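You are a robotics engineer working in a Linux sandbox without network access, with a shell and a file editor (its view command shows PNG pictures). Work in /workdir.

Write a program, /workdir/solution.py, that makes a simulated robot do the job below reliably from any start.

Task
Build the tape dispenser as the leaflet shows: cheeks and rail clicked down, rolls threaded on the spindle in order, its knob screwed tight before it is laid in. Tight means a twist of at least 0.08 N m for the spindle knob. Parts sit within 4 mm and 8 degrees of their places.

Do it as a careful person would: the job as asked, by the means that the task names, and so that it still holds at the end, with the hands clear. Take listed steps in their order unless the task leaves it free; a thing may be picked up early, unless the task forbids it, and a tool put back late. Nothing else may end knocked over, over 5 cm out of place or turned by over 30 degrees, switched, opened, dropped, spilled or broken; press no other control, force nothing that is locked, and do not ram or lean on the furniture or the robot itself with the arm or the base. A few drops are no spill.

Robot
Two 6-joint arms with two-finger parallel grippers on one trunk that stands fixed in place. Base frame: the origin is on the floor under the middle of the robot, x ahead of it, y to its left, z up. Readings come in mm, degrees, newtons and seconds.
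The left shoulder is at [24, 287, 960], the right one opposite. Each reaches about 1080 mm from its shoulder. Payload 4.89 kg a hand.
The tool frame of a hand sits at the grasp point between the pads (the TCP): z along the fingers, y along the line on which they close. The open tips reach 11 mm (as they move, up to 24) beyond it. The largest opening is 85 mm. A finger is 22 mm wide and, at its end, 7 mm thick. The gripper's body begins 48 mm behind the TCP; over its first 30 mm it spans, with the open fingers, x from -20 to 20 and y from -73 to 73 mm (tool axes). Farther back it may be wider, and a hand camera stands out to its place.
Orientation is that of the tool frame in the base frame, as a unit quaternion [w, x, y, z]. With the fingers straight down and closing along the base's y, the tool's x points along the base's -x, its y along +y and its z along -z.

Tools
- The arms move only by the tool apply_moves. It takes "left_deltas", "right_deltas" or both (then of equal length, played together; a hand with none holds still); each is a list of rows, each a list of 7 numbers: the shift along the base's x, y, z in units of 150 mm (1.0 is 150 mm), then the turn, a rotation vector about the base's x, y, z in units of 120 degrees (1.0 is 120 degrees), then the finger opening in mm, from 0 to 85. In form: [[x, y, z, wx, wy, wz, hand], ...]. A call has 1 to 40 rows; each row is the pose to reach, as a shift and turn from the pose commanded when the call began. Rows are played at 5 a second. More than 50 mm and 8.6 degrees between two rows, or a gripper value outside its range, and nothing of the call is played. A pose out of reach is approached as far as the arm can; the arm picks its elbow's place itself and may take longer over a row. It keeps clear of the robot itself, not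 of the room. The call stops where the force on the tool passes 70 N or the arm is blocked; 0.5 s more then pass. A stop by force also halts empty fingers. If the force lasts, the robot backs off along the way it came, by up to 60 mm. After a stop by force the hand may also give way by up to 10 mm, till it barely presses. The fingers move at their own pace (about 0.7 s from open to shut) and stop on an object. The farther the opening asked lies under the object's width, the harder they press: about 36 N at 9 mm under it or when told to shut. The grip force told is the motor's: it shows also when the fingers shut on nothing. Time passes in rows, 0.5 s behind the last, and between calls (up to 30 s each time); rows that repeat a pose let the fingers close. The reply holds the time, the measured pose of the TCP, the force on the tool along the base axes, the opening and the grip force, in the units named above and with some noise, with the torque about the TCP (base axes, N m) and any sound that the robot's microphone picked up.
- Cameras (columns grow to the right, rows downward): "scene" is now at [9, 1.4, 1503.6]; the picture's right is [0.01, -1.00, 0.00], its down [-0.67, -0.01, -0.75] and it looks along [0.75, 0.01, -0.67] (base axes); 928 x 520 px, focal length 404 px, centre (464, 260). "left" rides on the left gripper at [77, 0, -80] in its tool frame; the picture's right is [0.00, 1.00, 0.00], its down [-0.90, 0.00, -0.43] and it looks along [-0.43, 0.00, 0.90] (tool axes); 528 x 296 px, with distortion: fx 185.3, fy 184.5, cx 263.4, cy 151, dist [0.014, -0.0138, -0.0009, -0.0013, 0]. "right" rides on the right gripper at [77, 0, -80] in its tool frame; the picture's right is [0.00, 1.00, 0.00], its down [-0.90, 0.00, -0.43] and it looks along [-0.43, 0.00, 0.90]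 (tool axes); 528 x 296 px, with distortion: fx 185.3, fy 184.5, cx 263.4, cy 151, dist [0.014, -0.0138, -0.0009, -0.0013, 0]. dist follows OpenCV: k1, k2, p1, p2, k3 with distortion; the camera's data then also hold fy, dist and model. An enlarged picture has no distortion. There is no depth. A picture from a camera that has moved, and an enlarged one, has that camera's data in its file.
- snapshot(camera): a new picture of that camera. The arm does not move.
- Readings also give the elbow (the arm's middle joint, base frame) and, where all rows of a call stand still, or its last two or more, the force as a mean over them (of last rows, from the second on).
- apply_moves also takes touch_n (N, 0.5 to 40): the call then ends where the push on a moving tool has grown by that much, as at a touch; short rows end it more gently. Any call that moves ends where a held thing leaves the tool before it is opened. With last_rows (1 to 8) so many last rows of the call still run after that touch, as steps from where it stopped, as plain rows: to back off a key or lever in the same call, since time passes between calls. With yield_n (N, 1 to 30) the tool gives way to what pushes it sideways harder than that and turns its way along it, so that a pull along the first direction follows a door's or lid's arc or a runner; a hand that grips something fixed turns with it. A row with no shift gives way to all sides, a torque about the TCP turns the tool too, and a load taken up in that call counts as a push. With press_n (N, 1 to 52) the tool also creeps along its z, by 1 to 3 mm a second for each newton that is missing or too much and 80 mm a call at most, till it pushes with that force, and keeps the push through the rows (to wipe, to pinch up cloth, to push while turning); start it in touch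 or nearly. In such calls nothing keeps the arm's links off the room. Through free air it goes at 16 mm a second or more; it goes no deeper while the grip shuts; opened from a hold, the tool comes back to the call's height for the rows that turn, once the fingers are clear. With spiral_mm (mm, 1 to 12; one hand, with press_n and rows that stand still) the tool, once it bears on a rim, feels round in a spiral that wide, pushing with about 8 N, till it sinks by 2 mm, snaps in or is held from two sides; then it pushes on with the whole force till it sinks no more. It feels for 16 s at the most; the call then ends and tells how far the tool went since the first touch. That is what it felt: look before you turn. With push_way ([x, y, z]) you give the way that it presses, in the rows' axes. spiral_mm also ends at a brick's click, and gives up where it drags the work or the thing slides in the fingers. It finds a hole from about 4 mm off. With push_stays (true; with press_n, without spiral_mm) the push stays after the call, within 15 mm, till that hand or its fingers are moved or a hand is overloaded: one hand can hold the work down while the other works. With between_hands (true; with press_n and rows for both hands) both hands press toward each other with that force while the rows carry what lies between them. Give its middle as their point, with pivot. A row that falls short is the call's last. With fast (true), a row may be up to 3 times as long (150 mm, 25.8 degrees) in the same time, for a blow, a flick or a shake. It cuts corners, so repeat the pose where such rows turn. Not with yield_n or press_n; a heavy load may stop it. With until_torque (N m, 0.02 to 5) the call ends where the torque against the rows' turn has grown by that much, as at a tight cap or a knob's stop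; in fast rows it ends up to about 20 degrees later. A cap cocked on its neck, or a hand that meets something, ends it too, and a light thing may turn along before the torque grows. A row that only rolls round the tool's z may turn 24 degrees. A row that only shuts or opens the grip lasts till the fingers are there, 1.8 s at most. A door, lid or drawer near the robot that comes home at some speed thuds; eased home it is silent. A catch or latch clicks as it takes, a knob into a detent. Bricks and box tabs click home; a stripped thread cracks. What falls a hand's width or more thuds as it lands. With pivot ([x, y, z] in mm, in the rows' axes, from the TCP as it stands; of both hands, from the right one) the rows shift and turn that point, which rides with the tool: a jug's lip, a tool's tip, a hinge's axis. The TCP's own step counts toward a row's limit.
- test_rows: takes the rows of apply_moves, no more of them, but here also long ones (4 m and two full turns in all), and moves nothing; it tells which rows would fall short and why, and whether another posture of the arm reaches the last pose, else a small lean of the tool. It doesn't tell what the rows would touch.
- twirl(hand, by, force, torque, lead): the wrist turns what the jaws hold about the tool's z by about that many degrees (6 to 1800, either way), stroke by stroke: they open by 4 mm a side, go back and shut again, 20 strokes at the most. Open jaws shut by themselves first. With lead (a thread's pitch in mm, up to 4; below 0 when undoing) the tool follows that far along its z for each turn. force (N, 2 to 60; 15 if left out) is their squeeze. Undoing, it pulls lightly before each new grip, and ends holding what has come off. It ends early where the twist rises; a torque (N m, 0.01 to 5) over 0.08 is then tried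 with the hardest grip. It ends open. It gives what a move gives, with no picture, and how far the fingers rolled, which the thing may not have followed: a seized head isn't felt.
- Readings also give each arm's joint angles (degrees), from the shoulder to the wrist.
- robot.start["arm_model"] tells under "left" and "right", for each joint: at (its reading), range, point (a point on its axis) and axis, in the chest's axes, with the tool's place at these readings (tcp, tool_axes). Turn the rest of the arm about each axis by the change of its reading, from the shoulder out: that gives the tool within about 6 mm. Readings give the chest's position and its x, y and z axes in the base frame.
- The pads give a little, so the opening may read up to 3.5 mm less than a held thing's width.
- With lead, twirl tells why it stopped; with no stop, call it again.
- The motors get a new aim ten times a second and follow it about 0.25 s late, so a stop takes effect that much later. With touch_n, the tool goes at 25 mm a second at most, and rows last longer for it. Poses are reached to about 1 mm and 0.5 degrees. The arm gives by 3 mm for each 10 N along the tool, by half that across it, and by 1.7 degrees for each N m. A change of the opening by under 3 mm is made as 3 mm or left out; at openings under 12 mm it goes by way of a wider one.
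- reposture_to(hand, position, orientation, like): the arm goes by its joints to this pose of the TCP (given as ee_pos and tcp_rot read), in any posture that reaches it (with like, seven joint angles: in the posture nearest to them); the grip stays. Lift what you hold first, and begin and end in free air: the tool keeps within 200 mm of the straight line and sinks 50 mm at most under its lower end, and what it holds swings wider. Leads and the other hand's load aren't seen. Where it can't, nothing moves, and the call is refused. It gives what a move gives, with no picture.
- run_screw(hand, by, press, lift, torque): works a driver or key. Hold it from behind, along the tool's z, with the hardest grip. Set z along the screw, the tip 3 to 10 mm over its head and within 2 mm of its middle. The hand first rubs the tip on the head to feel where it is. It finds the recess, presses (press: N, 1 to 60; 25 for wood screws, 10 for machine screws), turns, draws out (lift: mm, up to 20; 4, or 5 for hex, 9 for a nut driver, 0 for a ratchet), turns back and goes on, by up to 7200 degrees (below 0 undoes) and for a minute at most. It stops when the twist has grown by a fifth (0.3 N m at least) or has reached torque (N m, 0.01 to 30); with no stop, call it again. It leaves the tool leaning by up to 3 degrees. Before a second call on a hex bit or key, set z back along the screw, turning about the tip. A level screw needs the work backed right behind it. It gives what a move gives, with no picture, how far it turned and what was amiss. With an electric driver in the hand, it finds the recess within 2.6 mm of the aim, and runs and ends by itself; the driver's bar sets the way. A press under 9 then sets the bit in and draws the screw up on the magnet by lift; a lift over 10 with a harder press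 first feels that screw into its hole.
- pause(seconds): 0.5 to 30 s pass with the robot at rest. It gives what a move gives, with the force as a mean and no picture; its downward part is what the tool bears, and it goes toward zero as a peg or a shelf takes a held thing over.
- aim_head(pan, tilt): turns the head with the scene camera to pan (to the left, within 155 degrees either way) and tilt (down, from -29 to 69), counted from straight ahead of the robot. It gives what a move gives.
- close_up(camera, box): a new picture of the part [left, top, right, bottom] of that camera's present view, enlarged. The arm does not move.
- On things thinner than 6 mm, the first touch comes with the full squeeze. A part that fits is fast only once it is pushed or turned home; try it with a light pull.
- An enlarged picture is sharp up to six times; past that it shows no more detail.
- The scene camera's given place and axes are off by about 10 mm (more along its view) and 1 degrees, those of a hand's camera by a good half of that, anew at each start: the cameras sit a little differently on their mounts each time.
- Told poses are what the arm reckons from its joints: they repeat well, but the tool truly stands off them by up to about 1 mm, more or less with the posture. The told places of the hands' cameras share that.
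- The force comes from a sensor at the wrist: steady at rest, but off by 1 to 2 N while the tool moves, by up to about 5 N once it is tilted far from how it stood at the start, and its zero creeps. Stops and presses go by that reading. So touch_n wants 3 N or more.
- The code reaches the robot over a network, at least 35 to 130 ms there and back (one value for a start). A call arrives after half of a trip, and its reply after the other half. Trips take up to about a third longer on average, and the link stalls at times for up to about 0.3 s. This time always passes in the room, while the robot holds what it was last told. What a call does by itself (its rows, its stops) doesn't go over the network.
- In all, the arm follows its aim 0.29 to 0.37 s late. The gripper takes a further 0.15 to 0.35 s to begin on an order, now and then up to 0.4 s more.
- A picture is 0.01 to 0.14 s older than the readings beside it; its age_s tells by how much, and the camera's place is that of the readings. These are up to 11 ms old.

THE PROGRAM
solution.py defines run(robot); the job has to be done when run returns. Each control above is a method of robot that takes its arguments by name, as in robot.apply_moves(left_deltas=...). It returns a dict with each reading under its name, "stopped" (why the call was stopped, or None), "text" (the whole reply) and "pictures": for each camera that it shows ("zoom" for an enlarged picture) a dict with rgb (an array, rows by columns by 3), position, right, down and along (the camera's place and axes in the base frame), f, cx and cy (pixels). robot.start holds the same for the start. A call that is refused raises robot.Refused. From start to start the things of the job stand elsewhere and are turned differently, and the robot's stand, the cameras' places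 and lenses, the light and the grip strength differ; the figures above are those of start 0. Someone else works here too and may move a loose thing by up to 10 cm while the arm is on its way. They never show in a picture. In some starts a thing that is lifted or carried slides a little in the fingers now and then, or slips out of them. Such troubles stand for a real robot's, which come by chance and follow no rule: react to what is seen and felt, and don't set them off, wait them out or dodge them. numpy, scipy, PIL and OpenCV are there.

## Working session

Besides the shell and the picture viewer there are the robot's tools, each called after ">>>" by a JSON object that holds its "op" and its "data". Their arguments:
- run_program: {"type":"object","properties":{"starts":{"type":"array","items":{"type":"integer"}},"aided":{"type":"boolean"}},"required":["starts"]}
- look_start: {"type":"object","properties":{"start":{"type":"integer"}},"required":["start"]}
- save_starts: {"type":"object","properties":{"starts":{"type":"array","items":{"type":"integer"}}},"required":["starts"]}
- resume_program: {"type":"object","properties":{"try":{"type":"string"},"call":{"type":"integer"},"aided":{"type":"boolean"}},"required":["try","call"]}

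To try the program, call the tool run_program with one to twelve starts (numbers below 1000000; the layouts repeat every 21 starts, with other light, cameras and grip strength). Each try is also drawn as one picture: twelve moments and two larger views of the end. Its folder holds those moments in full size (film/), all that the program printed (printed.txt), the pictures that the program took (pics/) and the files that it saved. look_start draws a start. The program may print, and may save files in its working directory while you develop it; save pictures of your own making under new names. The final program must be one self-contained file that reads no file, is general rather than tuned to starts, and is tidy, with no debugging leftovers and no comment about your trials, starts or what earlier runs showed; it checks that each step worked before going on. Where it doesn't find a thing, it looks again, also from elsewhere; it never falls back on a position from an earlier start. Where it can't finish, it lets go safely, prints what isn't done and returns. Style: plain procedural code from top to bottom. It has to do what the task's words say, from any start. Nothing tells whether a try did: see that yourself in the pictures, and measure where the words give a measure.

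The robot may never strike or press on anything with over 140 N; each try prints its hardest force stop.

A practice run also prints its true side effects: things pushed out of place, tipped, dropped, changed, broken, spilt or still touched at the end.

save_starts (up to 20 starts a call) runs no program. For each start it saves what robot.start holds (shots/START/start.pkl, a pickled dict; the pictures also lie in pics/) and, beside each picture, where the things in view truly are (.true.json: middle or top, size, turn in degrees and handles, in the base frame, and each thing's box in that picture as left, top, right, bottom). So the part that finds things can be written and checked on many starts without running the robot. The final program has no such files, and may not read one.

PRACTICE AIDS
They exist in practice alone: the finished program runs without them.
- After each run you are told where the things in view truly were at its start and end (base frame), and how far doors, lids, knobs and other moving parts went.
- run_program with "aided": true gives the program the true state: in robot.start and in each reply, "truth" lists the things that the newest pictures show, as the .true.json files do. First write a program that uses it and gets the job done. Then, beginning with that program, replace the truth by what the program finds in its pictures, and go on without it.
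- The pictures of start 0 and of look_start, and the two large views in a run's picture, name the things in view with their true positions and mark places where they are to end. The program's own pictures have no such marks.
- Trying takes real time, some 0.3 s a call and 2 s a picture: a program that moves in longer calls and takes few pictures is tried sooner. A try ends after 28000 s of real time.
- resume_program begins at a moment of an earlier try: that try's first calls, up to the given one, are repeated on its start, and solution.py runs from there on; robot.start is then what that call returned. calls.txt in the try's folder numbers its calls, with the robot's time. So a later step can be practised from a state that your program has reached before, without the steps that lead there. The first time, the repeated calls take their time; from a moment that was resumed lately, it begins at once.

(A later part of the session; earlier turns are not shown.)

```bash
cd /workdir && ls && wc -l src/*.py exp/*.py && cat src/10_head.py src/20_shapes.py
```

```text
build.py
dev
exp
pics
runs
shots
solution.py
src
start0
survey
tmp
   81 src/10_head.py
  133 src/20_shapes.py
  134 src/30_arm.py
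  116 src/40_motion.py
  192 src/50_vision.py
  184 src/55_search.py
  189 src/60_look.py
   33 exp/aid.py
   22 exp/dump.py
   32 exp/e1.py
    7 exp/e2.py
   93 exp/survey_old.py
 1216 total
"""Builds the tape dispenser: cheeks, rail, rolls, knob, then the spindle is laid in.

Lengths are in mm and angles in degrees. A pose is a 4 x 4 matrix in the robot's base frame.
`job` holds all that is known: the last readings, where things lie and what the hands hold.
"""
from functools import lru_cache
from itertools import product
from types import SimpleNamespace

import cv2
import numpy as np
from scipy import ndimage
from scipy.optimize import least_squares, linear_sum_assignment
from scipy.spatial.distance import cdist
from scipy.spatial.transform import Rotation

HANDS = ("left", "right")
OTHER = {"left": "right", "right": "left"}
X, Y, Z = np.eye(3)


class Setback(Exception):
    """A step did not work out; the text says why."""


# ---------------------------------------------------------------- poses

def unit(vectors):
    vectors = np.asarray(vectors, float)
    return vectors / np.maximum(np.linalg.norm(vectors, axis=-1, keepdims=True), 1e-9)


def shift(x=0.0, y=0.0, z=0.0):
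    pose = np.eye(4)
    pose[:3, 3] = x, y, z
    return pose


def turn(axis, degrees=1.0):
    pose = np.eye(4)
    pose[:3, :3] = cv2.Rodrigues(np.radians(degrees) * np.asarray(axis, float))[0]
    return pose


def nudge(six):
    """The pose for three shifts and a rotation vector."""
    return shift(*six[:3]) @ turn(six[3:])


def inverse(pose):
    return np.linalg.inv(pose)


def place(pose, points):
    """Points carried by a pose, or by each of many poses."""
    turned = np.asarray(points, float) @ np.swapaxes(pose[..., :3, :3], -1, -2)
    return turned + (pose[..., None, :3, 3] if pose.ndim > 2 else pose[:3, 3])


def step_between(start, end):
    """Shift and rotation vector, along the base axes, that lead from one pose to another."""
    rotation = Rotation.from_matrix(end[..., :3, :3] @ np.swapaxes(start[..., :3, :3], -1, -2))
    return end[..., :3, 3] - start[..., :3, 3], rotation.as_rotvec(degrees=True)


def apart(start, end):
    """Distance and angle between two poses."""
    return [np.linalg.norm(step, axis=-1) for step in step_between(start, end)]


def straight(start, end, spacing=5.0):
    """Poses on the straight way from one pose to another."""
    move, spin = step_between(start, end)
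    count = int(max(np.linalg.norm(move), 3 * np.linalg.norm(spin)) / spacing) + 2
    shares = np.linspace(0, 1, count)[:, None]
    poses = np.tile(start, (count, 1, 1))
    poses[:, :3, :3] = Rotation.from_rotvec(shares * spin, degrees=True).as_matrix() @ start[:3, :3]
    poses[:, :3, 3] += shares * move
    return poses


# ---------------------------------------------------------------- shapes

def prism(outline, low, high, frame=np.eye(4), plain=False):
    """An outline in x and y, drawn out along z. A plain solid lacks the thing's own colour."""
    outline = np.array(outline, float)
    return SimpleNamespace(outline=outline, round=False, frame=frame, plain=plain,
                           low=np.append(outline.min(0), low), high=np.append(outline.max(0), high))


def block(xs, ys, zs, frame=np.eye(4), plain=False):
    return prism([(xs[0], ys[0]), (xs[1], ys[0]), (xs[1], ys[1]), (xs[0], ys[1])], *zs, frame, plain)


def lathe(outline, frame=np.eye(4), plain=False):
    """An outline of (radius, height) points, turned round z."""
    outline = np.array(outline, float)
    radius, top = outline.max(0)
    return SimpleNamespace(outline=outline, round=True, frame=frame, plain=plain,
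                           low=np.array([-radius, -radius, outline[:, 1].min()]),
                           high=np.array([radius, radius, top]))


ROLLS = ["roll pink", "roll orange", "roll yellow", "roll green", "roll teal", "roll purple"]
CHEEKS = ["cheek one", "cheek two"]
LEAFLETS = ["leaflet one", "leaflet two"]
PARTS = ["base", "spindle", *CHEEKS, "rail", "knob", *ROLLS]
TABLE_HEIGHT = 740.0
BASE_TOP = 20.5
PEG_HEIGHT = 10.5
PEGS = [(-59.25, -6), (-59.25, 26), (59.25, -6), (59.25, 26), (-30, -33), (30, -33)]
SEATS = {"cheek": [shift(x, 10, BASE_TOP) @ turn(Z, 90) for x in (-59.25, 59.25)],
         "rail": [shift(0, -33, BASE_TOP)]}
ROLL_HEIGHT = 15.0
FLANGE_TOP = 33.0
BARREL_TOP = 125.5
STUD_TOP = 138.0
CRADLE = shift(-79.25, 10, BASE_TOP + 36) @ turn(Y, 90)
LEAN = turn(Y, 28) @ turn(Z, -90) @ turn(X, 90)
CHEEK_SIDE = [(27, 0), (27, 30), (17, 52), (9.5, 52), (6.5, 47.3), (6.5, 30)]
SPINDLE_FOOT = [(0, 0), (18, 0), (18, 11), (5.8, 11), (5.8, 29), (19, 29), (19, FLANGE_TOP)]
KNOB_OUTLINE = [(0, 0), (19, 0), (19, 4), (5.8, 4), (5.8, 22), (18.2, 22), (18.2, 32), (0, 33)]
SHAPES = {
    "table": [block((-300, 300), (-600, 600), (-30, 0))],
    "wall": [block((300, 400), (-1500, 1500), (-100, 1500))],
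    "leaflet": [block((-210, 210), (0, 297), (-2, 0), LEAN), block((0, 190), (-210, 210), (0, 2))],
    "base": [block((-95, 95), (-45, 45), (4, BASE_TOP)), block((-92, 92), (-42, 42), (0, 4), plain=True)]
    + [lathe([(0, 0), (2.9, 0), (2.9, PEG_HEIGHT), (0, PEG_HEIGHT)], shift(*peg, BASE_TOP), True) for peg in PEGS],
    "cheek": [prism(CHEEK_SIDE + [(-x, z) for x, z in CHEEK_SIDE[::-1]], -7, 7, turn(X, 90))],
    "rail": [block((-45, 45), (-7, 7), (0, 24))],
    "roll": [lathe([(14.8, 0), (22, 0), (22, ROLL_HEIGHT), (14.8, ROLL_HEIGHT)])],
    "spindle": [lathe(SPINDLE_FOOT + [(14.1, FLANGE_TOP), (14.1, 122.3), (12, BARREL_TOP), (0, BARREL_TOP)]),
                lathe([(0, BARREL_TOP), (2.8, BARREL_TOP), (2.8, STUD_TOP - 1), (0, STUD_TOP)], plain=True)],
    "knob": [lathe(KNOB_OUTLINE)],
}


def kind_of(name):
    """Things are named by their kind and, if there are several, a second word: "roll pink"."""
    return name.split()[0]


def outline_distance(outline, points, on_axis):
    """Signed distance from flat points to a closed outline; a side on the turning axis is no surface."""
    start, side = outline, np.roll(outline, -1, 0) - outline
    dx, dy = points[:, :1] - start[:, 0], points[:, 1:] - start[:, 1]
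    share = np.clip((dx * side[:, 0] + dy * side[:, 1]) / (side ** 2).sum(1), 0, 1)
    distance = np.hypot(dx - share * side[:, 0], dy - share * side[:, 1])
    if on_axis:
        distance = distance[:, (start[:, 0] > 0) | (side[:, 0] != 0)]
    crossed = ((dy >= 0) != (dy >= side[:, 1])) & ((dx * side[:, 1] - dy * side[:, 0]) * side[:, 1] < 0)
    return np.where(crossed.sum(1) % 2, -1, 1) * distance.min(1)


def distance_to(kind, pose, points, exact_within=30.0):
    """Signed distance from points to a thing; farther off, its solids' boxes stand in for it."""
    nearest = np.full(len(points), np.inf)
    for solid in SHAPES[kind]:
        local = place(inverse(pose @ solid.frame), points)
        beyond = np.maximum(solid.low - local, local - solid.high)
        distance = np.sqrt((np.maximum(beyond, 0) ** 2).sum(1))
        close = distance < exact_within
        if solid.round:
            flat = np.column_stack([np.hypot(*local[close, :2].T), local[close, 2]])
            distance[close] = outline_distance(solid.outline, flat, True)
        else:
            across, along = outline_distance(solid.outline, local[close, :2], False), beyond[close, 2]
            distance[close] = (np.hypot(np.maximum(across, 0), np.maximum(along, 0))
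                               + np.minimum(np.maximum(across, along), 0))
        nearest = np.minimum(nearest, distance)
    return nearest


def along_line(start, end, spacing):
    count = max(1, round(np.linalg.norm(np.subtract(end, start)) / spacing))
    return np.array(start) + np.outer((np.arange(count) + 0.5) / count, np.subtract(end, start))


def ring(radius, height, spacing):
    angles = np.linspace(0, 2 * np.pi, max(6, round(2 * np.pi * radius / spacing)), endpoint=False)
    return np.column_stack([radius * np.cos(angles), radius * np.sin(angles), np.full(len(angles), height)])


@lru_cache(None)
def skin(kind, spacing):
    """Points all over a thing's surface, and which of them have the thing's own colour."""
    points, coloured = [], []
    for solid in SHAPES[kind]:
        sides = zip(solid.outline, np.roll(solid.outline, -1, 0))
        rim = np.vstack([solid.outline] + [along_line(start, end, spacing) for start, end in sides])
        if solid.round:
            local = np.vstack([ring(radius, height, spacing) for radius, height in rim if radius > 0])
        else:
            xs, ys, zs = [np.linspace(low, high, int((high - low) / spacing) + 2)
                          for low, high in zip(solid.low, solid.high)]
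            face = np.array(list(product(xs, ys)))
            face = face[outline_distance(solid.outline, face, False) < 0]
            local = np.array([(*p, z) for z in zs for p in rim] + [(*p, z) for z in zs[[0, -1]] for p in face])
        points.append(place(solid.frame, local))
        coloured.append(np.full(len(local), not solid.plain))
    return np.vstack(points), np.concatenate(coloured)


@lru_cache(None)
def bounds_of(kind):
    """The lowest and the highest corner of the box round a thing."""
    corners = np.vstack([place(solid.frame, list(product(*zip(solid.low, solid.high)))) for solid in SHAPES[kind]])
    return np.array([corners.min(0), corners.max(0)])


def middle_of(kind):
    return bounds_of(kind).mean(0)
```

```bash
cd /workdir && cat src/30_arm.py src/40_motion.py
```

```text
# ---------------------------------------------------------------- the arms and what they could hit

SHOULDER = np.array([60.0, 420.0, 960.0])
MIRROR = {"left": np.eye(4), "right": np.diag([1.0, -1.0, 1.0, 1.0])}
JOINT_LOW = np.array([-165, -90, 14, -60, 22, -170])
JOINT_HIGH = np.array([165, 107, 158, 267, 158, 170])
PARKED = np.array([-8.0, -22.0, 112.0, 90.0, 90.0, -8.0])
HAND_CAMERA = shift(77, 0, -80) @ turn(Y, -25.5) @ turn(Z, 90)
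SPARE_ROOM = {"leaflet": 6.0, "wall": 30.0}
CLUTTER_CORNER = np.array([-400.0, -700.0, 0.0])
CLUTTER_CELL = 8.0


def arm_at(hand, joints):
    """For rows of six joint angles: the tool's poses, and the middles and radii of balls that fill the links."""
    pan, lift, bend, pitch, yaw, roll = np.radians(np.atleast_2d(joints)).T[..., None]
    out = np.cos(pan) * X - np.sin(pan) * Y
    side = np.sin(pan) * X + np.cos(pan) * Y
    shoulder = SHOULDER - 138 * side
    elbow = shoulder + 425 * (np.sin(lift) * out + np.cos(lift) * Z)
    wrist = elbow + 131 * side + 392 * (np.sin(lift + bend) * out + np.cos(lift + bend) * Z)
    link = np.cos(lift + bend - pitch) * out - np.sin(lift + bend - pitch) * Z
    z = np.sin(yaw) * np.cross(side, link) - np.cos(yaw) * side
    x = np.sin(roll) * np.cross(z, link) - np.cos(roll) * link
    bent, flange = wrist - 127 * side, wrist - 127 * side + 100 * link
    tools = np.tile(np.eye(4), (len(z), 1, 1))
    tools[:, :3] = np.stack([x, np.cross(z, x), z, flange + 242 * z], -1)
    limbs = [(shoulder, elbow, 6, 75), (elbow + 131 * side, wrist, 8, 54), (wrist + 22 * side, bent, 4, 54),
             (bent - 22 * link, flange, 3, 54), (flange - 22 * z, flange + 40 * z, 2, 54)]
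    middles = np.concatenate([np.linspace(start, end, count, axis=1) for start, end, count, _ in limbs], 1)
    radii = np.concatenate([np.full(count, radius) for _, _, count, radius in limbs])
    return MIRROR[hand] @ tools @ MIRROR[hand], middles @ MIRROR[hand][:3, :3], radii


def joints_for(hand, tools):
    """Joint angles for tool poses, elbow up and wrist unflipped; not-a-number where out of reach."""
    tools = MIRROR[hand] @ np.reshape(tools, (-1, 4, 4)) @ MIRROR[hand]
    x, z = tools[:, :3, 0], tools[:, :3, 2]
    flange = tools[:, :3, 3] - 242 * z - SHOULDER
    with np.errstate(invalid="ignore"):
        pan = -np.arctan2(flange[:, 1], flange[:, 0]) - np.arcsin(134 / np.hypot(flange[:, 0], flange[:, 1]))
        out = np.outer(np.cos(pan), X) - np.outer(np.sin(pan), Y)
        side = np.cross(Z, out)
        link = unit(np.cross(z, side))
        wrist = flange - 100 * link
        ahead, height = (wrist * out).sum(1), wrist[:, 2]
        bend = np.arccos((ahead ** 2 + height ** 2 - 425 ** 2 - 392 ** 2) / (2 * 425 * 392))
        lift = np.arctan2(ahead, height) - np.arctan2(392 * np.sin(bend), 425 + 392 * np.cos(bend))
        pitch = (lift + bend + np.arctan2(link[:, 2], (link * out).sum(1)) + 1.35) % (2 * np.pi) - 1.35
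        yaw = np.arccos(-(z * side).sum(1))
        roll = np.arctan2((x * np.cross(z, link)).sum(1), -(x * link).sum(1))
    return np.degrees(np.column_stack([pan, lift, bend, pitch, yaw, roll]))


def joint_room(joints):
    """How far the nearest joint is from its limit; below zero where a pose is out of reach."""
    return np.nan_to_num(np.minimum(joints - JOINT_LOW, JOINT_HIGH - joints).min(-1), nan=-99.0)


def tip_reach(opening):
    """How far the fingertips stand beyond the tool's grasp point."""
    return np.sqrt(57 ** 2 - (opening / 2 - 5.5) ** 2) - 32.4


@lru_cache(None)
def gripper_balls(opening):
    """Rows of x, y, z and radius in the tool's frame; the first 30 fill the pads."""
    tip, half = tip_reach(opening), opening / 2
    swing = np.radians(46 * (1 - opening / 85) - 7)
    knuckle = (30.6 + 31.7 * np.cos(swing), -83.5 + 31.7 * np.sin(swing))
    chain = [(30.6, -83.5), knuckle, (half + 25.7, tip - 51), (half + 9, tip - 30)]
    links = np.vstack([np.linspace(start, end, 4)[:3] for start, end in zip(chain, chain[1:])]
                      + [np.linspace((17, -70), (half + 9, tip - 45), 3)])
    pads = [(x, half + 3.5, tip - back, 3.5) for x in (-7.5, 0, 7.5) for back in (3.5, 10, 17, 24, 31)]
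    rest = [(x, half + 6.8, tip - back, 6.8) for x in (-5, 5) for back in (13, 22, 31)]
    rest += [(x, y, z, 9.5) for x in (-11, 11) for y, z in links] + [(0, 15, -69, 21)]
    body = [(*point, 21) for point in ring(22, -94, 18)] + [(0, 0, z, 45) for z in (-115, -145, -175)]
    body += [(-42, 0, -92, 19), (-42, 0, -110, 19), (55, 0, -100, 21), (78, 0, -97, 24)]
    pads, rest = np.array(pads), np.array(rest)
    return np.vstack([pads, pads * [1, -1, 1, 1], rest, rest * [1, -1, 1, 1], body])


def robot_balls(hand, tools, opening, load=None):
    """Middles and radii of balls that fill an arm, its gripper and its load, for each tool pose."""
    balls = gripper_balls(round(opening))
    if load:
        points = place(load.grip, skin(kind_of(load.name), 9.0)[0])
        balls = np.vstack([balls, np.column_stack([points, np.zeros(len(points))])])
    _, links, radii = arm_at(hand, np.nan_to_num(joints_for(hand, tools)))
    middles = np.concatenate([place(np.reshape(tools, (-1, 4, 4)), balls[:, :3]), links], 1)
    return middles, np.concatenate([balls[:, 3], radii])


def robot_now(job, hand):
    middles, radii = robot_balls(hand, job.tool[hand], job.opening[hand], job.load[hand])
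    return middles[0], radii


def room_at(job, points, skip=()):
    """Distance from points to the nearest thing on the table, the table itself or the wall."""
    room = np.full(len(points), 200.0)
    for name, pose in job.things.items():
        kind = kind_of(name)
        if name in skip:
            continue
        near = slice(None)
        if kind not in ("table", "wall", "leaflet"):
            near = np.abs(points - pose[:3, 3]).max(1) < 260
        room[near] = np.minimum(room[near], distance_to(kind, pose, points[near]) - SPARE_ROOM.get(kind, 0))
    if job.clutter is not None:
        cells = (place(inverse(job.things["table"]), points) - CLUTTER_CORNER) / CLUTTER_CELL
        room = np.minimum(room, ndimage.map_coordinates(job.clutter, cells.T, order=1, cval=200.0))
    return room


def clearance(job, hand, tools, opening, load=None, skip=(), alone=False):
    """For each tool pose, how far the arm and its load keep from all else; below zero if it can't be taken."""
    tools = np.reshape(tools, (-1, 4, 4))
    clear = np.full(len(tools), -99.0)
    reached = np.flatnonzero(joint_room(joints_for(hand, tools)) > 0)
    others, other_radii = robot_now(job, OTHER[hand])
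    for batch in np.array_split(reached, len(reached) // 100 + 1) if len(reached) else []:
        middles, radii = robot_balls(hand, tools[batch], opening, load)
        points = middles.reshape(-1, 3)
        room = room_at(job, points, skip)
        trunk = np.hypot(np.maximum(points[:, 0] - 60, 0), np.maximum(np.abs(points[:, 1]) - 60, 0)) - 90
        room = np.minimum(room, trunk)
        if not alone:
            near = np.flatnonzero((cdist(points, others[::8]).min(1) < 260))
            room[near] = np.minimum(room[near], (cdist(points[near], others) - other_radii).min(1))
        clear[batch] = (room.reshape(len(batch), -1) - radii).min(1)
    return clear


# ---------------------------------------------------------------- moving

def note(job, reply):
    """Keeps a reply's readings."""
    job.reply = reply
    for hand in HANDS:
        w, x, y, z = reply[hand + "_tcp_rot"]
        job.tool[hand] = shift(*reply[hand + "_ee_pos"])
        job.tool[hand][:3, :3] = Rotation.from_quat([x, y, z, w]).as_matrix()
        job.opening[hand] = float(np.clip(reply[hand + "_finger_gap"], 0, 85))
    return reply


def send(job, hand, tools, **options):
    """Plays tool poses as the rows of one call."""
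    moves, spins = step_between(job.tool[hand], np.reshape(tools, (-1, 4, 4)))
    rows = np.column_stack([moves / 150, spins / 120, np.full(len(moves), job.asked[hand])])
    return note(job, job.robot.apply_moves(**{hand + "_deltas": rows.tolist()}, **options))


def paced(path, pace):
    """Poses along a path, at most `pace` mm from each other, closer together at both ends."""
    distances, angles = apart(path[:-1], path[1:])
    spent = np.append(0, np.cumsum(np.maximum(distances / pace, angles / min(7.5, pace / 3)) + 1e-6))
    ramp = min(2.0, spent[-1] / 2)
    times = np.linspace(0, spent[-1] + 2 * ramp, int(spent[-1] + 2 * ramp) + 2)[1:]
    eased = np.interp(times, [0, ramp, 2 * ramp, times[-1] - 2 * ramp + 1e-9, times[-1] - ramp, times[-1]],
                      [0, ramp / 4, ramp, spent[-1] - ramp, spent[-1] - ramp / 4, spent[-1]])
    poses = []
    for position in np.interp(eased, spent, np.arange(len(path))):
        index = min(int(position), len(path) - 2)
        move, spin = step_between(path[index], path[index + 1])
        pose = turn(spin, position - index) @ path[index]
        pose[:3, 3] = path[index, :3, 3] + (position - index) * move
        poses.append(pose)
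    return np.array(poses)


def follow(job, hand, path, pace=40.0):
    """Moves along a path and checks that the tool got there."""
    poses = paced(path, pace)
    for batch in np.array_split(poses, len(poses) // 39 + 1):
        if send(job, hand, [*batch, batch[-1]])["stopped"]:
            raise Setback(f"the {hand} arm was stopped: {job.reply['stopped']}")
    distance, angle = apart(job.tool[hand], path[-1])
    if distance > 6 or angle > 4:
        raise Setback(f"the {hand} arm fell short by {distance:.0f} mm and {angle:.0f} degrees")


def glide(job, hand, goal, pace=15.0):
    follow(job, hand, straight(job.tool[hand], goal), pace)


def set_fingers(job, hand, opening):
    job.asked[hand] = float(np.clip(opening, 0, 85))
    return send(job, hand, [job.tool[hand]] * 2)


def arc(hand, start, end, height):
    """A way that turns the wrist as its joints would, while the tool rises to a height and goes straight across."""
    first, last = joints_for(hand, np.array([start, end]))
    length = np.linalg.norm(end[:3, 3] - start[:3, 3])
    shares = np.linspace(0, 1, int(max(length / 14, np.abs(last - first).max() / 3)) + 2)[:, None]
    across = arm_at(hand, first + shares * (last - first))[0]
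    if height is not None:
        across[:, :3, 3] = start[:3, 3] + shares * (end[:3, 3] - start[:3, 3])
        across[:, 2, 3] = np.maximum(across[:, 2, 3], height)
    return np.concatenate([straight(start, across[0], 10), across[1:-1], straight(across[-1], end, 10)])


def passable(job, hand, path, margin, skip=()):
    """Whether a path keeps a margin from everything; near its ends it may keep as little as they do."""
    joints = joints_for(hand, path)
    if joint_room(joints).min() < -3 or np.abs(np.diff(joints, axis=0)).max() > 20:
        return False
    clear = clearance(job, hand, path, job.opening[hand], job.load[hand], skip)
    gone = np.append(0, np.cumsum(apart(path[:-1], path[1:])[0]))
    wanted = np.minimum(clear[0] + 0.15 * gone, clear[-1] + 0.15 * (gone[-1] - gone)) - 1.5
    return bool(np.all(clear >= np.minimum(wanted, margin)))


def find_way(job, hand, goal):
    """A free path for the tool. A load is carried as low as it can be."""
    start, table = job.tool[hand], job.things["table"][2, 3]
    heights = [table + rise for rise in (0, 60, 90, 120, 160, 200, 250, 320)]
    ways = heights + [None] if job.load[hand] else [None] + heights
    for height in ways:
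        path = arc(hand, start, goal, height)
        if passable(job, hand, path, 14):
            return path
    chance = np.random.default_rng(0)
    halfway = joints_for(hand, np.array([start, goal])).mean(0)
    stops = arm_at(hand, halfway + chance.normal(0, [14, 14, 18, 30, 25, 50], (400, 6)))[0]
    stops = stops[clearance(job, hand, stops, job.opening[hand], job.load[hand]) > 25]
    detours = apart(start, stops)[0] + apart(goal, stops)[0]
    for stop in stops[np.argsort(detours)][:80:2]:
        for height in (None, table + 120):
            path = np.concatenate([arc(hand, start, stop, height), arc(hand, stop, goal, height)])
            if passable(job, hand, path, 10):
                return path
    raise Setback(f"no free way for the {hand} arm")


def travel(job, hand, goal):
    follow(job, hand, find_way(job, hand, goal), 30.0 if job.load[hand] else 45.0)


def park(job, hand):
    """Takes an arm out of the head camera's way, swung outward where there is room for that."""
    goal, wide = arm_at(hand, [PARKED, PARKED + [-28, 8, -6, 2, 0, -28]])[0]
    if clearance(job, hand, wide, 85)[0] > 95:
        goal = wide
    if apart(job.tool[hand], goal)[0] > 10:
        travel(job, hand, goal)
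```

```bash
cd /workdir && cat src/50_vision.py src/55_search.py
```

```text
# ---------------------------------------------------------------- pictures

PICTURE_SIZE = {"scene": (928, 520), "left": (528, 296), "right": (528, 296)}
FLAT = np.eye(6)[:, [0, 1, 5]]
FREE = np.eye(6)


def as_view(job, camera, picture):
    """A picture with its camera's told pose and with the robot as it stood in front of it."""
    told = shift(*picture["position"])
    told[:3, :3] = np.column_stack([picture[axis] for axis in ("right", "down", "along")])
    told[:3, :3] = Rotation.from_matrix(told[:3, :3]).as_matrix()
    arms = [robot_balls(hand, job.tool[hand], job.opening[hand]) for hand in HANDS]
    balls = [np.column_stack([middles[0], radii]) for middles, radii in arms]
    return SimpleNamespace(camera=camera, told=told, f=picture["f"], centre=np.array([picture["cx"], picture["cy"]]),
                           rgb=np.asarray(picture["rgb"], np.float32), balls=np.vstack(balls), maps={})


def eye_of(job, view):
    return view.told @ job.mounts[view.camera]


def project(view, eye, points):
    """Pixels and depths of points."""
    local = (points - eye[:3, 3]) @ eye[:3, :3]
    depth = np.maximum(local[..., 2], 1.0)
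    return view.centre + view.f * local[..., :2] / depth[..., None], depth


def in_picture(view, pixels, border=2):
    return np.all((pixels > border) & (pixels < np.array(view.rgb.shape[1::-1]) - 1 - border), -1)


def sample(image, pixels):
    """An image's values at rows of pixels."""
    pixels = np.asarray(pixels, np.float32)
    return cv2.remap(image, pixels[..., 0], pixels[..., 1], cv2.INTER_LINEAR, borderMode=cv2.BORDER_REPLICATE)


def whole_view(job, camera):
    """What is needed to aim a close-up: the camera's pose and lens, without a picture."""
    lens = job.lenses[camera]
    told = job.head if camera == "scene" else job.tool[camera] @ HAND_CAMERA
    return SimpleNamespace(camera=camera, told=told, f=lens["f"], centre=np.array([lens["cx"], lens["cy"]]))


def close_up(job, camera, points):
    """An enlarged picture that holds these points."""
    whole, size = whole_view(job, camera), np.array(PICTURE_SIZE[camera])
    pixels = np.clip(project(whole, eye_of(job, whole), points)[0], 0, size)
    half = size / 2 * np.clip((np.ptp(pixels, axis=0) / size).max(), 1 / 6, 0.98)
    middle = np.clip((pixels.min(0) + pixels.max(0)) / 2, half + 1, size - half - 1)
    reply = job.robot.close_up(camera=camera, box=np.append(middle - half, middle + half).tolist())
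    return as_view(job, camera, reply["pictures"]["zoom"])


def picture_of(job, camera, kind, pose, margin):
    points = place(pose, skin(kind, 9.0)[0])
    return close_up(job, camera, np.vstack([points + margin * way for way in (X, -X, Y, -Y)]))


# ---------------------------------------------------------------- fitting a shape to the edges in a picture

def edges_of(kind, pose, eye, spacing):
    """Points on a thing's edges and round outlines, with their directions, in the thing's frame."""
    points, ways = [], []
    for solid in SHAPES[kind]:
        sides = list(zip(solid.outline, np.roll(solid.outline, -1, 0)))
        if solid.round:
            x, y, _ = place(inverse(pose @ solid.frame), eye[:3, 3])
            rings = [ring(radius, height, spacing) for radius, height in solid.outline if radius > 0]
            pieces = [(circle, unit(np.cross(Z, circle))) for circle in rings]
            lines = []
            for ((radius, low), (upper, high)), sign in product(sides, (-1, 1)):
                if 0 < radius == upper < np.hypot(x, y) and low < high:
                    angle = np.arctan2(y, x) + sign * np.arccos(radius / np.hypot(x, y))
                    lines.append([(radius * np.cos(angle), radius * np.sin(angle), z) for z in (low, high)])
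        else:
            heights, pieces = (solid.low[2], solid.high[2]), []
            lines = [((*start, z), (*end, z)) for start, end in sides for z in heights]
            lines += [[(*corner, z) for z in heights] for corner in solid.outline]
        for start, end in lines:
            line = along_line(start, end, spacing)
            pieces.append((line, np.tile(unit(np.subtract(end, start)), (len(line), 1))))
        points += [place(solid.frame, piece) for piece, _ in pieces]
        ways += [way @ solid.frame[:3, :3].T for _, way in pieces]
    return np.vstack(points), np.vstack(ways)


def hidden_by(kind, pose, eye, points):
    """Which points a thing hides from the camera."""
    rays, hidden = unit(eye[:3, 3] - points), np.zeros(len(points), bool)
    for index, solid in enumerate(SHAPES[kind]):
        frame = inverse(pose @ solid.frame)
        starts, ways = place(frame, points), rays @ frame[:3, :3].T + 1e-9
        bounds = np.sort([(solid.low - starts) / ways, (solid.high - starts) / ways], 0)
        enter, leave = np.maximum(bounds[0].max(1), 0.0), bounds[1].min(1)
        crossing = np.flatnonzero((leave > enter + 0.5) & ~hidden)
        lengths = np.linspace(enter[crossing], leave[crossing], 26, axis=1)[:, 1:-1, None]
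        inner = (starts[crossing, None] + lengths * ways[crossing, None]).reshape(-1, 3)
        flat = np.column_stack([np.hypot(*inner[:, :2].T), inner[:, 2]]) if solid.round else inner[:, :2]
        hidden[crossing] = (outline_distance(solid.outline, flat, solid.round) < -0.03).reshape(-1, 24).any(1)
    return hidden


def behind_robot(view, eye, points):
    balls = view.balls[np.linalg.norm(view.balls[:, :3] - eye[:3, 3], axis=1) > view.balls[:, 3] + 12]
    rays, towards = points - eye[:3, 3], balls[:, :3] - eye[:3, 3]
    lengths = np.linalg.norm(rays, axis=1, keepdims=True)
    ahead = (rays / lengths) @ towards.T
    return np.any(((towards ** 2).sum(1) - ahead ** 2 < balls[:, 3] ** 2) & (ahead > 0) & (ahead < lengths), 1)


def in_sight(job, view, name, pose, points):
    """Which points of a thing show in a picture: not hidden by itself, by another thing or by the robot."""
    eye = eye_of(job, view)
    seen = in_picture(view, project(view, eye, points)[0]) & ~behind_robot(view, eye, points)
    others = dict(job.things, **{load.name: job.tool[hand] @ load.grip for hand, load in job.load.items() if load})
    for other, at in dict(others, **{name: pose}).items():
        if other == name or kind_of(other) not in ("table", "wall"):
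            seen[seen] = ~hidden_by(kind_of(other), at, eye, points[seen])
    return seen


def smoothed(view, blur):
    key = ("smooth", round(blur, 1))
    if key not in view.maps:
        view.maps[key] = cv2.GaussianBlur(np.log(view.rgb + 40), (0, 0), key[1])
    return view.maps[key]


def edges_across(job, view, name, pose, reach):
    """For each model edge point in sight: the picture's edges on a line across it, up to `reach` mm either way."""
    kind, eye = kind_of(name), eye_of(job, view)
    local, ways = edges_of(kind, pose, eye, max(2.0, np.ptp(bounds_of(kind), axis=0).max() / 70))
    seen = in_sight(job, view, name, pose, place(pose, local))
    local, ways = local[seen], ways[seen] @ pose[:3, :3].T
    if len(local) < 12:
        return None
    points = place(pose, local)
    pixels, depth = project(view, eye, points)
    along = unit(project(view, eye, points + 0.1 * ways)[0] - pixels)
    normals, scale = along[:, ::-1] * [1, -1], view.f / depth
    pitch = max(0.5, reach * np.median(scale) / 24)
    offsets = pitch * np.arange(-26, 27)
    image = smoothed(view, max(0.7, pitch, 0.12 * np.median(scale)))
    lines = pixels[:, None] + offsets[:, None] * normals[:, None]
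    half = np.maximum(0.7 * scale, 1.5)[:, None, None] * along[:, None]
    colours = np.mean([sample(image, lines + share * half) for share in (-1, -0.5, 0, 0.5, 1)], 0)
    slope = np.linalg.norm(colours[:, 2:] - colours[:, :-2], axis=2)
    before, here, after = slope[:, :-2], slope[:, 1:-1], slope[:, 2:]
    fine = (before - after) / np.minimum(before - 2 * here + after, -1e-9) / 2
    usual = max(0.5 * np.median(slope.max(1)), 0.02)
    strength = np.where((here > before) & (here >= after), here ** 2 / (here ** 2 + usual ** 2), 0)
    return SimpleNamespace(view=view, local=local, pixels=pixels, normals=normals, scale=scale, strength=strength,
                           offsets=offsets[2:-2] + pitch * np.clip(fine, -0.5, 0.5))


def match(found, moved, width):
    """The offset of the picture's edge that lies nearest to each moved model point, and the trust in it."""
    width = np.maximum(width * found.scale, 0.9)[:, None]
    weights = found.strength * np.exp(-0.5 * ((found.offsets - moved[:, None]) / width) ** 2)
    sharp = weights ** 2 + 1e-12
    return (sharp * found.offsets).sum(1) / sharp.sum(1), weights.max(1)


def fit(job, views, name, pose, reach, freedom=FLAT):
    """Moves a thing's model onto the pictures' edges. The columns of `freedom` are the shifts and turns
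    about its middle, along the base axes, that it may make. Also tells what share of its edges were found."""
    for reach in np.maximum([reach, reach / 2.5, reach / 6], 1.5):
        middle = place(pose, middle_of(kind_of(name)))
        sightings = [found for found in (edges_across(job, view, name, pose, reach) for view in views) if found]
        if not sightings:
            return SimpleNamespace(pose=pose, support=0.0, sightings=[])
        for found in sightings:
            eye, points = eye_of(job, found.view), place(pose, found.local)
            moves = [place(nudge(0.01 * way), points - middle) + middle for way in freedom.T]
            found.rates = np.column_stack([100 * ((project(found.view, eye, move)[0] - found.pixels)
                                                  * found.normals).sum(1) for move in moves])
        change = np.zeros(freedom.shape[1])
        for width in np.geomspace(reach / 2, max(reach / 8, 0.3), 8):
            normal, pull = np.eye(len(change)) * 0.5 / reach ** 2, np.zeros(len(change))
            for found in sightings:
                found.aim, found.trust = match(found, found.rates @ change, width)
                weighted = found.rates.T * found.trust / (found.scale ** 2 + 4)
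                normal, pull = normal + weighted @ found.rates, pull + weighted @ found.aim
            change = np.linalg.solve(normal, pull)
        pose = shift(*middle) @ nudge(freedom @ change) @ shift(*-middle) @ pose
    support = np.concatenate([match(found, found.rates @ change, 0.4 * reach)[1] for found in sightings]).mean()
    return SimpleNamespace(pose=pose, support=support, sightings=sightings)


# ---------------------------------------------------------------- searching a picture for a thing

# hue, its spread and the least saturation
WOOD = (36, 11, 0.22)
TINTS = {"base": (17, 8, 0.3), "roll pink": (345, 20, 0.12), "roll orange": (26, 9, 0.25), "roll yellow": (49, 9, 0.2),
         "roll green": (112, 24, 0.15), "roll teal": (174, 20, 0.15), "roll purple": (282, 22, 0.15)}


def blocked_by_robot(job, view):
    if "robot" not in view.maps:
        mask = np.zeros(view.rgb.shape[:2], np.uint8)
        pixels, depths = project(view, eye_of(job, view), view.balls[:, :3])
        for pixel, depth, radius in zip(pixels, depths, view.balls[:, 3]):
            if depth > radius + 25:
                cv2.circle(mask, np.round(pixel).astype(int).tolist(), int(radius * view.f / depth + 1), 1, -1)
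        view.maps["robot"] = mask > 0
    return view.maps["robot"]


def edge_field(job, view, blur):
    """Per pixel, how surely an edge runs close by, as a vector at twice the angle of the edge's normal."""
    key = ("edges", round(blur))
    if key not in view.maps:
        blur = max(key[1], 1)
        fine = max(0.7, blur / 3)
        dy, dx = np.gradient(smoothed(view, fine), axis=(0, 1))
        tensor = np.dstack([(dx * dx - dy * dy).sum(2), (2 * dx * dy).sum(2), (dx * dx + dy * dy).sum(2)])
        tensor[blocked_by_robot(job, view)] = 0
        tensor = cv2.GaussianBlur(tensor, (0, 0), blur)
        view.maps[key] = tensor[..., :2] / (tensor[..., 2:] + 0.006 / (fine * blur))
    return view.maps[key]


def on_table(job, view, height=0.0):
    """Per pixel, where its ray meets the level of the table, in the table's frame."""
    eye = inverse(job.things["table"]) @ eye_of(job, view)
    rows, columns = np.indices(view.rgb.shape[:2], np.float32)
    rays = np.dstack([(columns - view.centre[0]) / view.f, (rows - view.centre[1]) / view.f, np.ones_like(rows)])
    rays = rays @ eye[:3, :3].T
    return eye[:3, 3] + rays * ((height - eye[2, 3]) / np.minimum(rays[..., 2:], -1e-3))


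def over_table(points, inset):
    """For points in the table's frame: whether they are that far within its edges."""
    return np.all(np.abs(points[..., :2]) < bounds_of("table")[1, :2] - inset, -1)


def colours(job, view):
    """Hue, saturation and brightness, with the bare table taken as white."""
    if "colours" not in view.maps:
        rgb = cv2.GaussianBlur(view.rgb, (0, 0), 1.0) + 4
        white = np.full(3, np.percentile(rgb, 90))
        if "table" in job.things:
            top = rgb[over_table(on_table(job, view), 20) & ~blocked_by_robot(job, view)][::7]
            if len(top) > 500:
                greyness = top.min(1) / top.max(1)
                white = np.median(top[greyness >= np.percentile(greyness, 60)], 0)
        view.maps["colours"] = cv2.split(cv2.cvtColor((rgb / white).astype(np.float32), cv2.COLOR_RGB2HSV))
    return view.maps["colours"]


def ramp(values, none, full):
    return np.clip((values - none) / (full - none), 0, 1)


def hue_gap(hue, other):
    return np.abs((hue - other + 180) % 360 - 180)


def likeness(job, view, name):
    """Per pixel, how well its colour suits a thing, from 0 to 1."""
    if name not in view.maps:
        hue, saturation, brightness = colours(job, view)
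        if kind_of(name) in ("table", "leaflet"):
            like = ramp(saturation, 0.4, 0.1) * ramp(brightness, 0.1, 0.25)
        elif name == "knob":
            like = ramp(brightness, 0.65, 0.3) * ramp(saturation, 0.5, 0.35)
        else:
            middle, spread, least = TINTS.get(name, WOOD)
            like = ramp(hue_gap(hue, middle), 2 * spread, spread) * ramp(saturation, least / 2.5, least)
        view.maps[name] = np.where(blocked_by_robot(job, view), 0.3, like).astype(np.float32)
    return view.maps[name]


def probes(kind, pose, eye):
    """Where to test a picture for a thing: points on its visible edges with their directions, points that
    show its colour, and points just beside its outline."""
    size = np.ptp(bounds_of(kind), axis=0).max()
    local, ways = edges_of(kind, pose, eye, max(6.0, size / 22))
    edges, ways = place(pose, local), ways @ pose[:3, :3].T
    seen = ~hidden_by(kind, pose, eye, edges)
    edges, ways = edges[seen], ways[seen]
    points, coloured = skin(kind, max(7.0, size // 12))
    inner = place(pose, points[coloured][::coloured.sum() // 90 + 1])
    aside = max(5.0, size / 25) * unit(np.cross(ways, edges - eye[:3, 3]))
    outer = np.vstack([edges + aside, edges - aside])
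    outer = outer[~hidden_by(kind, pose, eye, outer + size * unit(outer - eye[:3, 3]))]
    return edges, ways, inner[~hidden_by(kind, pose, eye, inner)], outer


def rate_poses(job, view, name, rests, spots, grain):
    """Rates each resting pose at each spot by the edges and colours that the picture shows there."""
    kind, eye = kind_of(name), eye_of(job, view)
    size = np.ptp(bounds_of(kind), axis=0).max()
    field = edge_field(job, view, 0.6 * grain * view.f / np.median(project(view, eye, spots)[1]))
    like = likeness(job, view, name)
    ratings = np.zeros((len(spots), len(rests)))
    groups = np.unique(spots // max(150, size), axis=0, return_inverse=True)[1].ravel()
    for group, (index, rest) in product(range(groups.max() + 1), enumerate(rests)):
        centre = spots[groups == group].mean(0)
        moves = spots[groups == group, None] - centre
        edges, ways, inner, outer = probes(kind, shift(*centre) @ rest, eye)
        edges, ahead, inner, outer = [project(view, eye, points + moves)[0]
                                      for points in (edges, edges + ways, inner, outer)]
        dx, dy = np.moveaxis(unit(ahead - edges), -1, 0)
        agreement = (sample(field, edges) * np.stack([dy * dy - dx * dx, -2 * dx * dy], -1)).sum(-1)
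        ratings[groups == group, index] = ((agreement * in_picture(view, edges)).mean(1)
                                           + 0.7 * (sample(like, inner) * in_picture(view, inner)).mean(1)
                                           - 0.7 * sample(like, outer).mean(1))
    return ratings


def colour_merit(job, view, name, pose):
    """How much more a thing's place shows its colour than the picture around it does."""
    kind, eye = kind_of(name), eye_of(job, view)
    shares = []
    for points in probes(kind, pose, eye)[2:]:
        points = points[in_sight(job, view, name, pose, points)]
        if len(points) < 8:
            return 0.0
        shares.append(sample(likeness(job, view, name), project(view, eye, points)[0][None]).mean())
    return max(shares[0] - 0.7 * shares[1], 0.0)


def search(job, view, name, rests, spots, grain, count):
    """Fits a thing at the few best rated places; the best fit comes first."""
    finds = []
    ratings = rate_poses(job, view, name, rests, spots, grain) if len(spots) else np.zeros((1, 1))
    while len(finds) < count and ratings.max() > 0.25:
        spot, rest = np.unravel_index(ratings.argmax(), ratings.shape)
        found = fit(job, [view], name, shift(*spots[spot]) @ rests[rest], 1.5 * grain)
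        found.merit = found.support * colour_merit(job, view, name, found.pose)
        finds.append(found)
        alike = apart(np.array(rests), rests[rest])[1] < 25
        ratings[np.ix_(np.linalg.norm(spots - spots[spot], axis=1) < 5 * grain, alike)] = 0
    return sorted(finds, key=lambda found: -found.merit)


def grid(xs, ys, step, height=0.0):
    xs, ys = np.meshgrid(np.arange(xs[0], xs[1] + 1, step), np.arange(ys[0], ys[1] + 1, step))
    return np.column_stack([xs.ravel(), ys.ravel(), np.full(xs.size, height)])


def resting_poses(kind, toppled):
    """The ways a thing can lie on a level surface with its middle over the origin: as it is handed out, or others."""
    lying, standing, upended = turn(X, 90), np.eye(4), turn(X, 180)
    ways = {"base": ([(standing, 360)], []),
            "cheek": ([(lying, 360)], [(standing, 180), (upended, 180), (turn(Y, 90), 360)]),
            "rail": ([(lying, 180)], [(standing, 180), (turn(Y, 90), 180)]),
            "roll": ([(standing, 1)], [(lying, 180)]),
            "spindle": ([(standing, 1)], [(lying, 360)]),
            "knob": ([(standing, 1)], [(upended, 1), (lying, 360)])}[kind][toppled]
    step = int(np.clip(800 / np.ptp(bounds_of(kind), axis=0).max(), 5, 15))
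    rests = []
    for way, span in ways:
        corners = place(way, bounds_of(kind))
        settled = shift(*-corners.mean(0)[:2], -corners[:, 2].min()) @ way
        rests += [turn(Z, yaw) @ settled for yaw in range(0, span, step)]
    return rests


def likely_spots(job, view, name, spots, rise):
    """The spots that are in the picture, not taken by another thing, and where a thing's colour shows."""
    eye = eye_of(job, view)
    pixels, depths = project(view, eye, spots + rise * Z)
    window = int(44 * view.f / np.median(depths)) | 1
    amount = sample(cv2.blur(likeness(job, view, name), (window, window)), pixels[:, None])[:, 0]
    spots = spots[in_picture(view, pixels) & (amount > 0.1)]
    for other, pose in job.things.items():
        if other != name and kind_of(other) not in ("table", "wall"):
            spots = spots[distance_to(kind_of(other), pose, spots + 8 * Z) > 5]
    return spots
```

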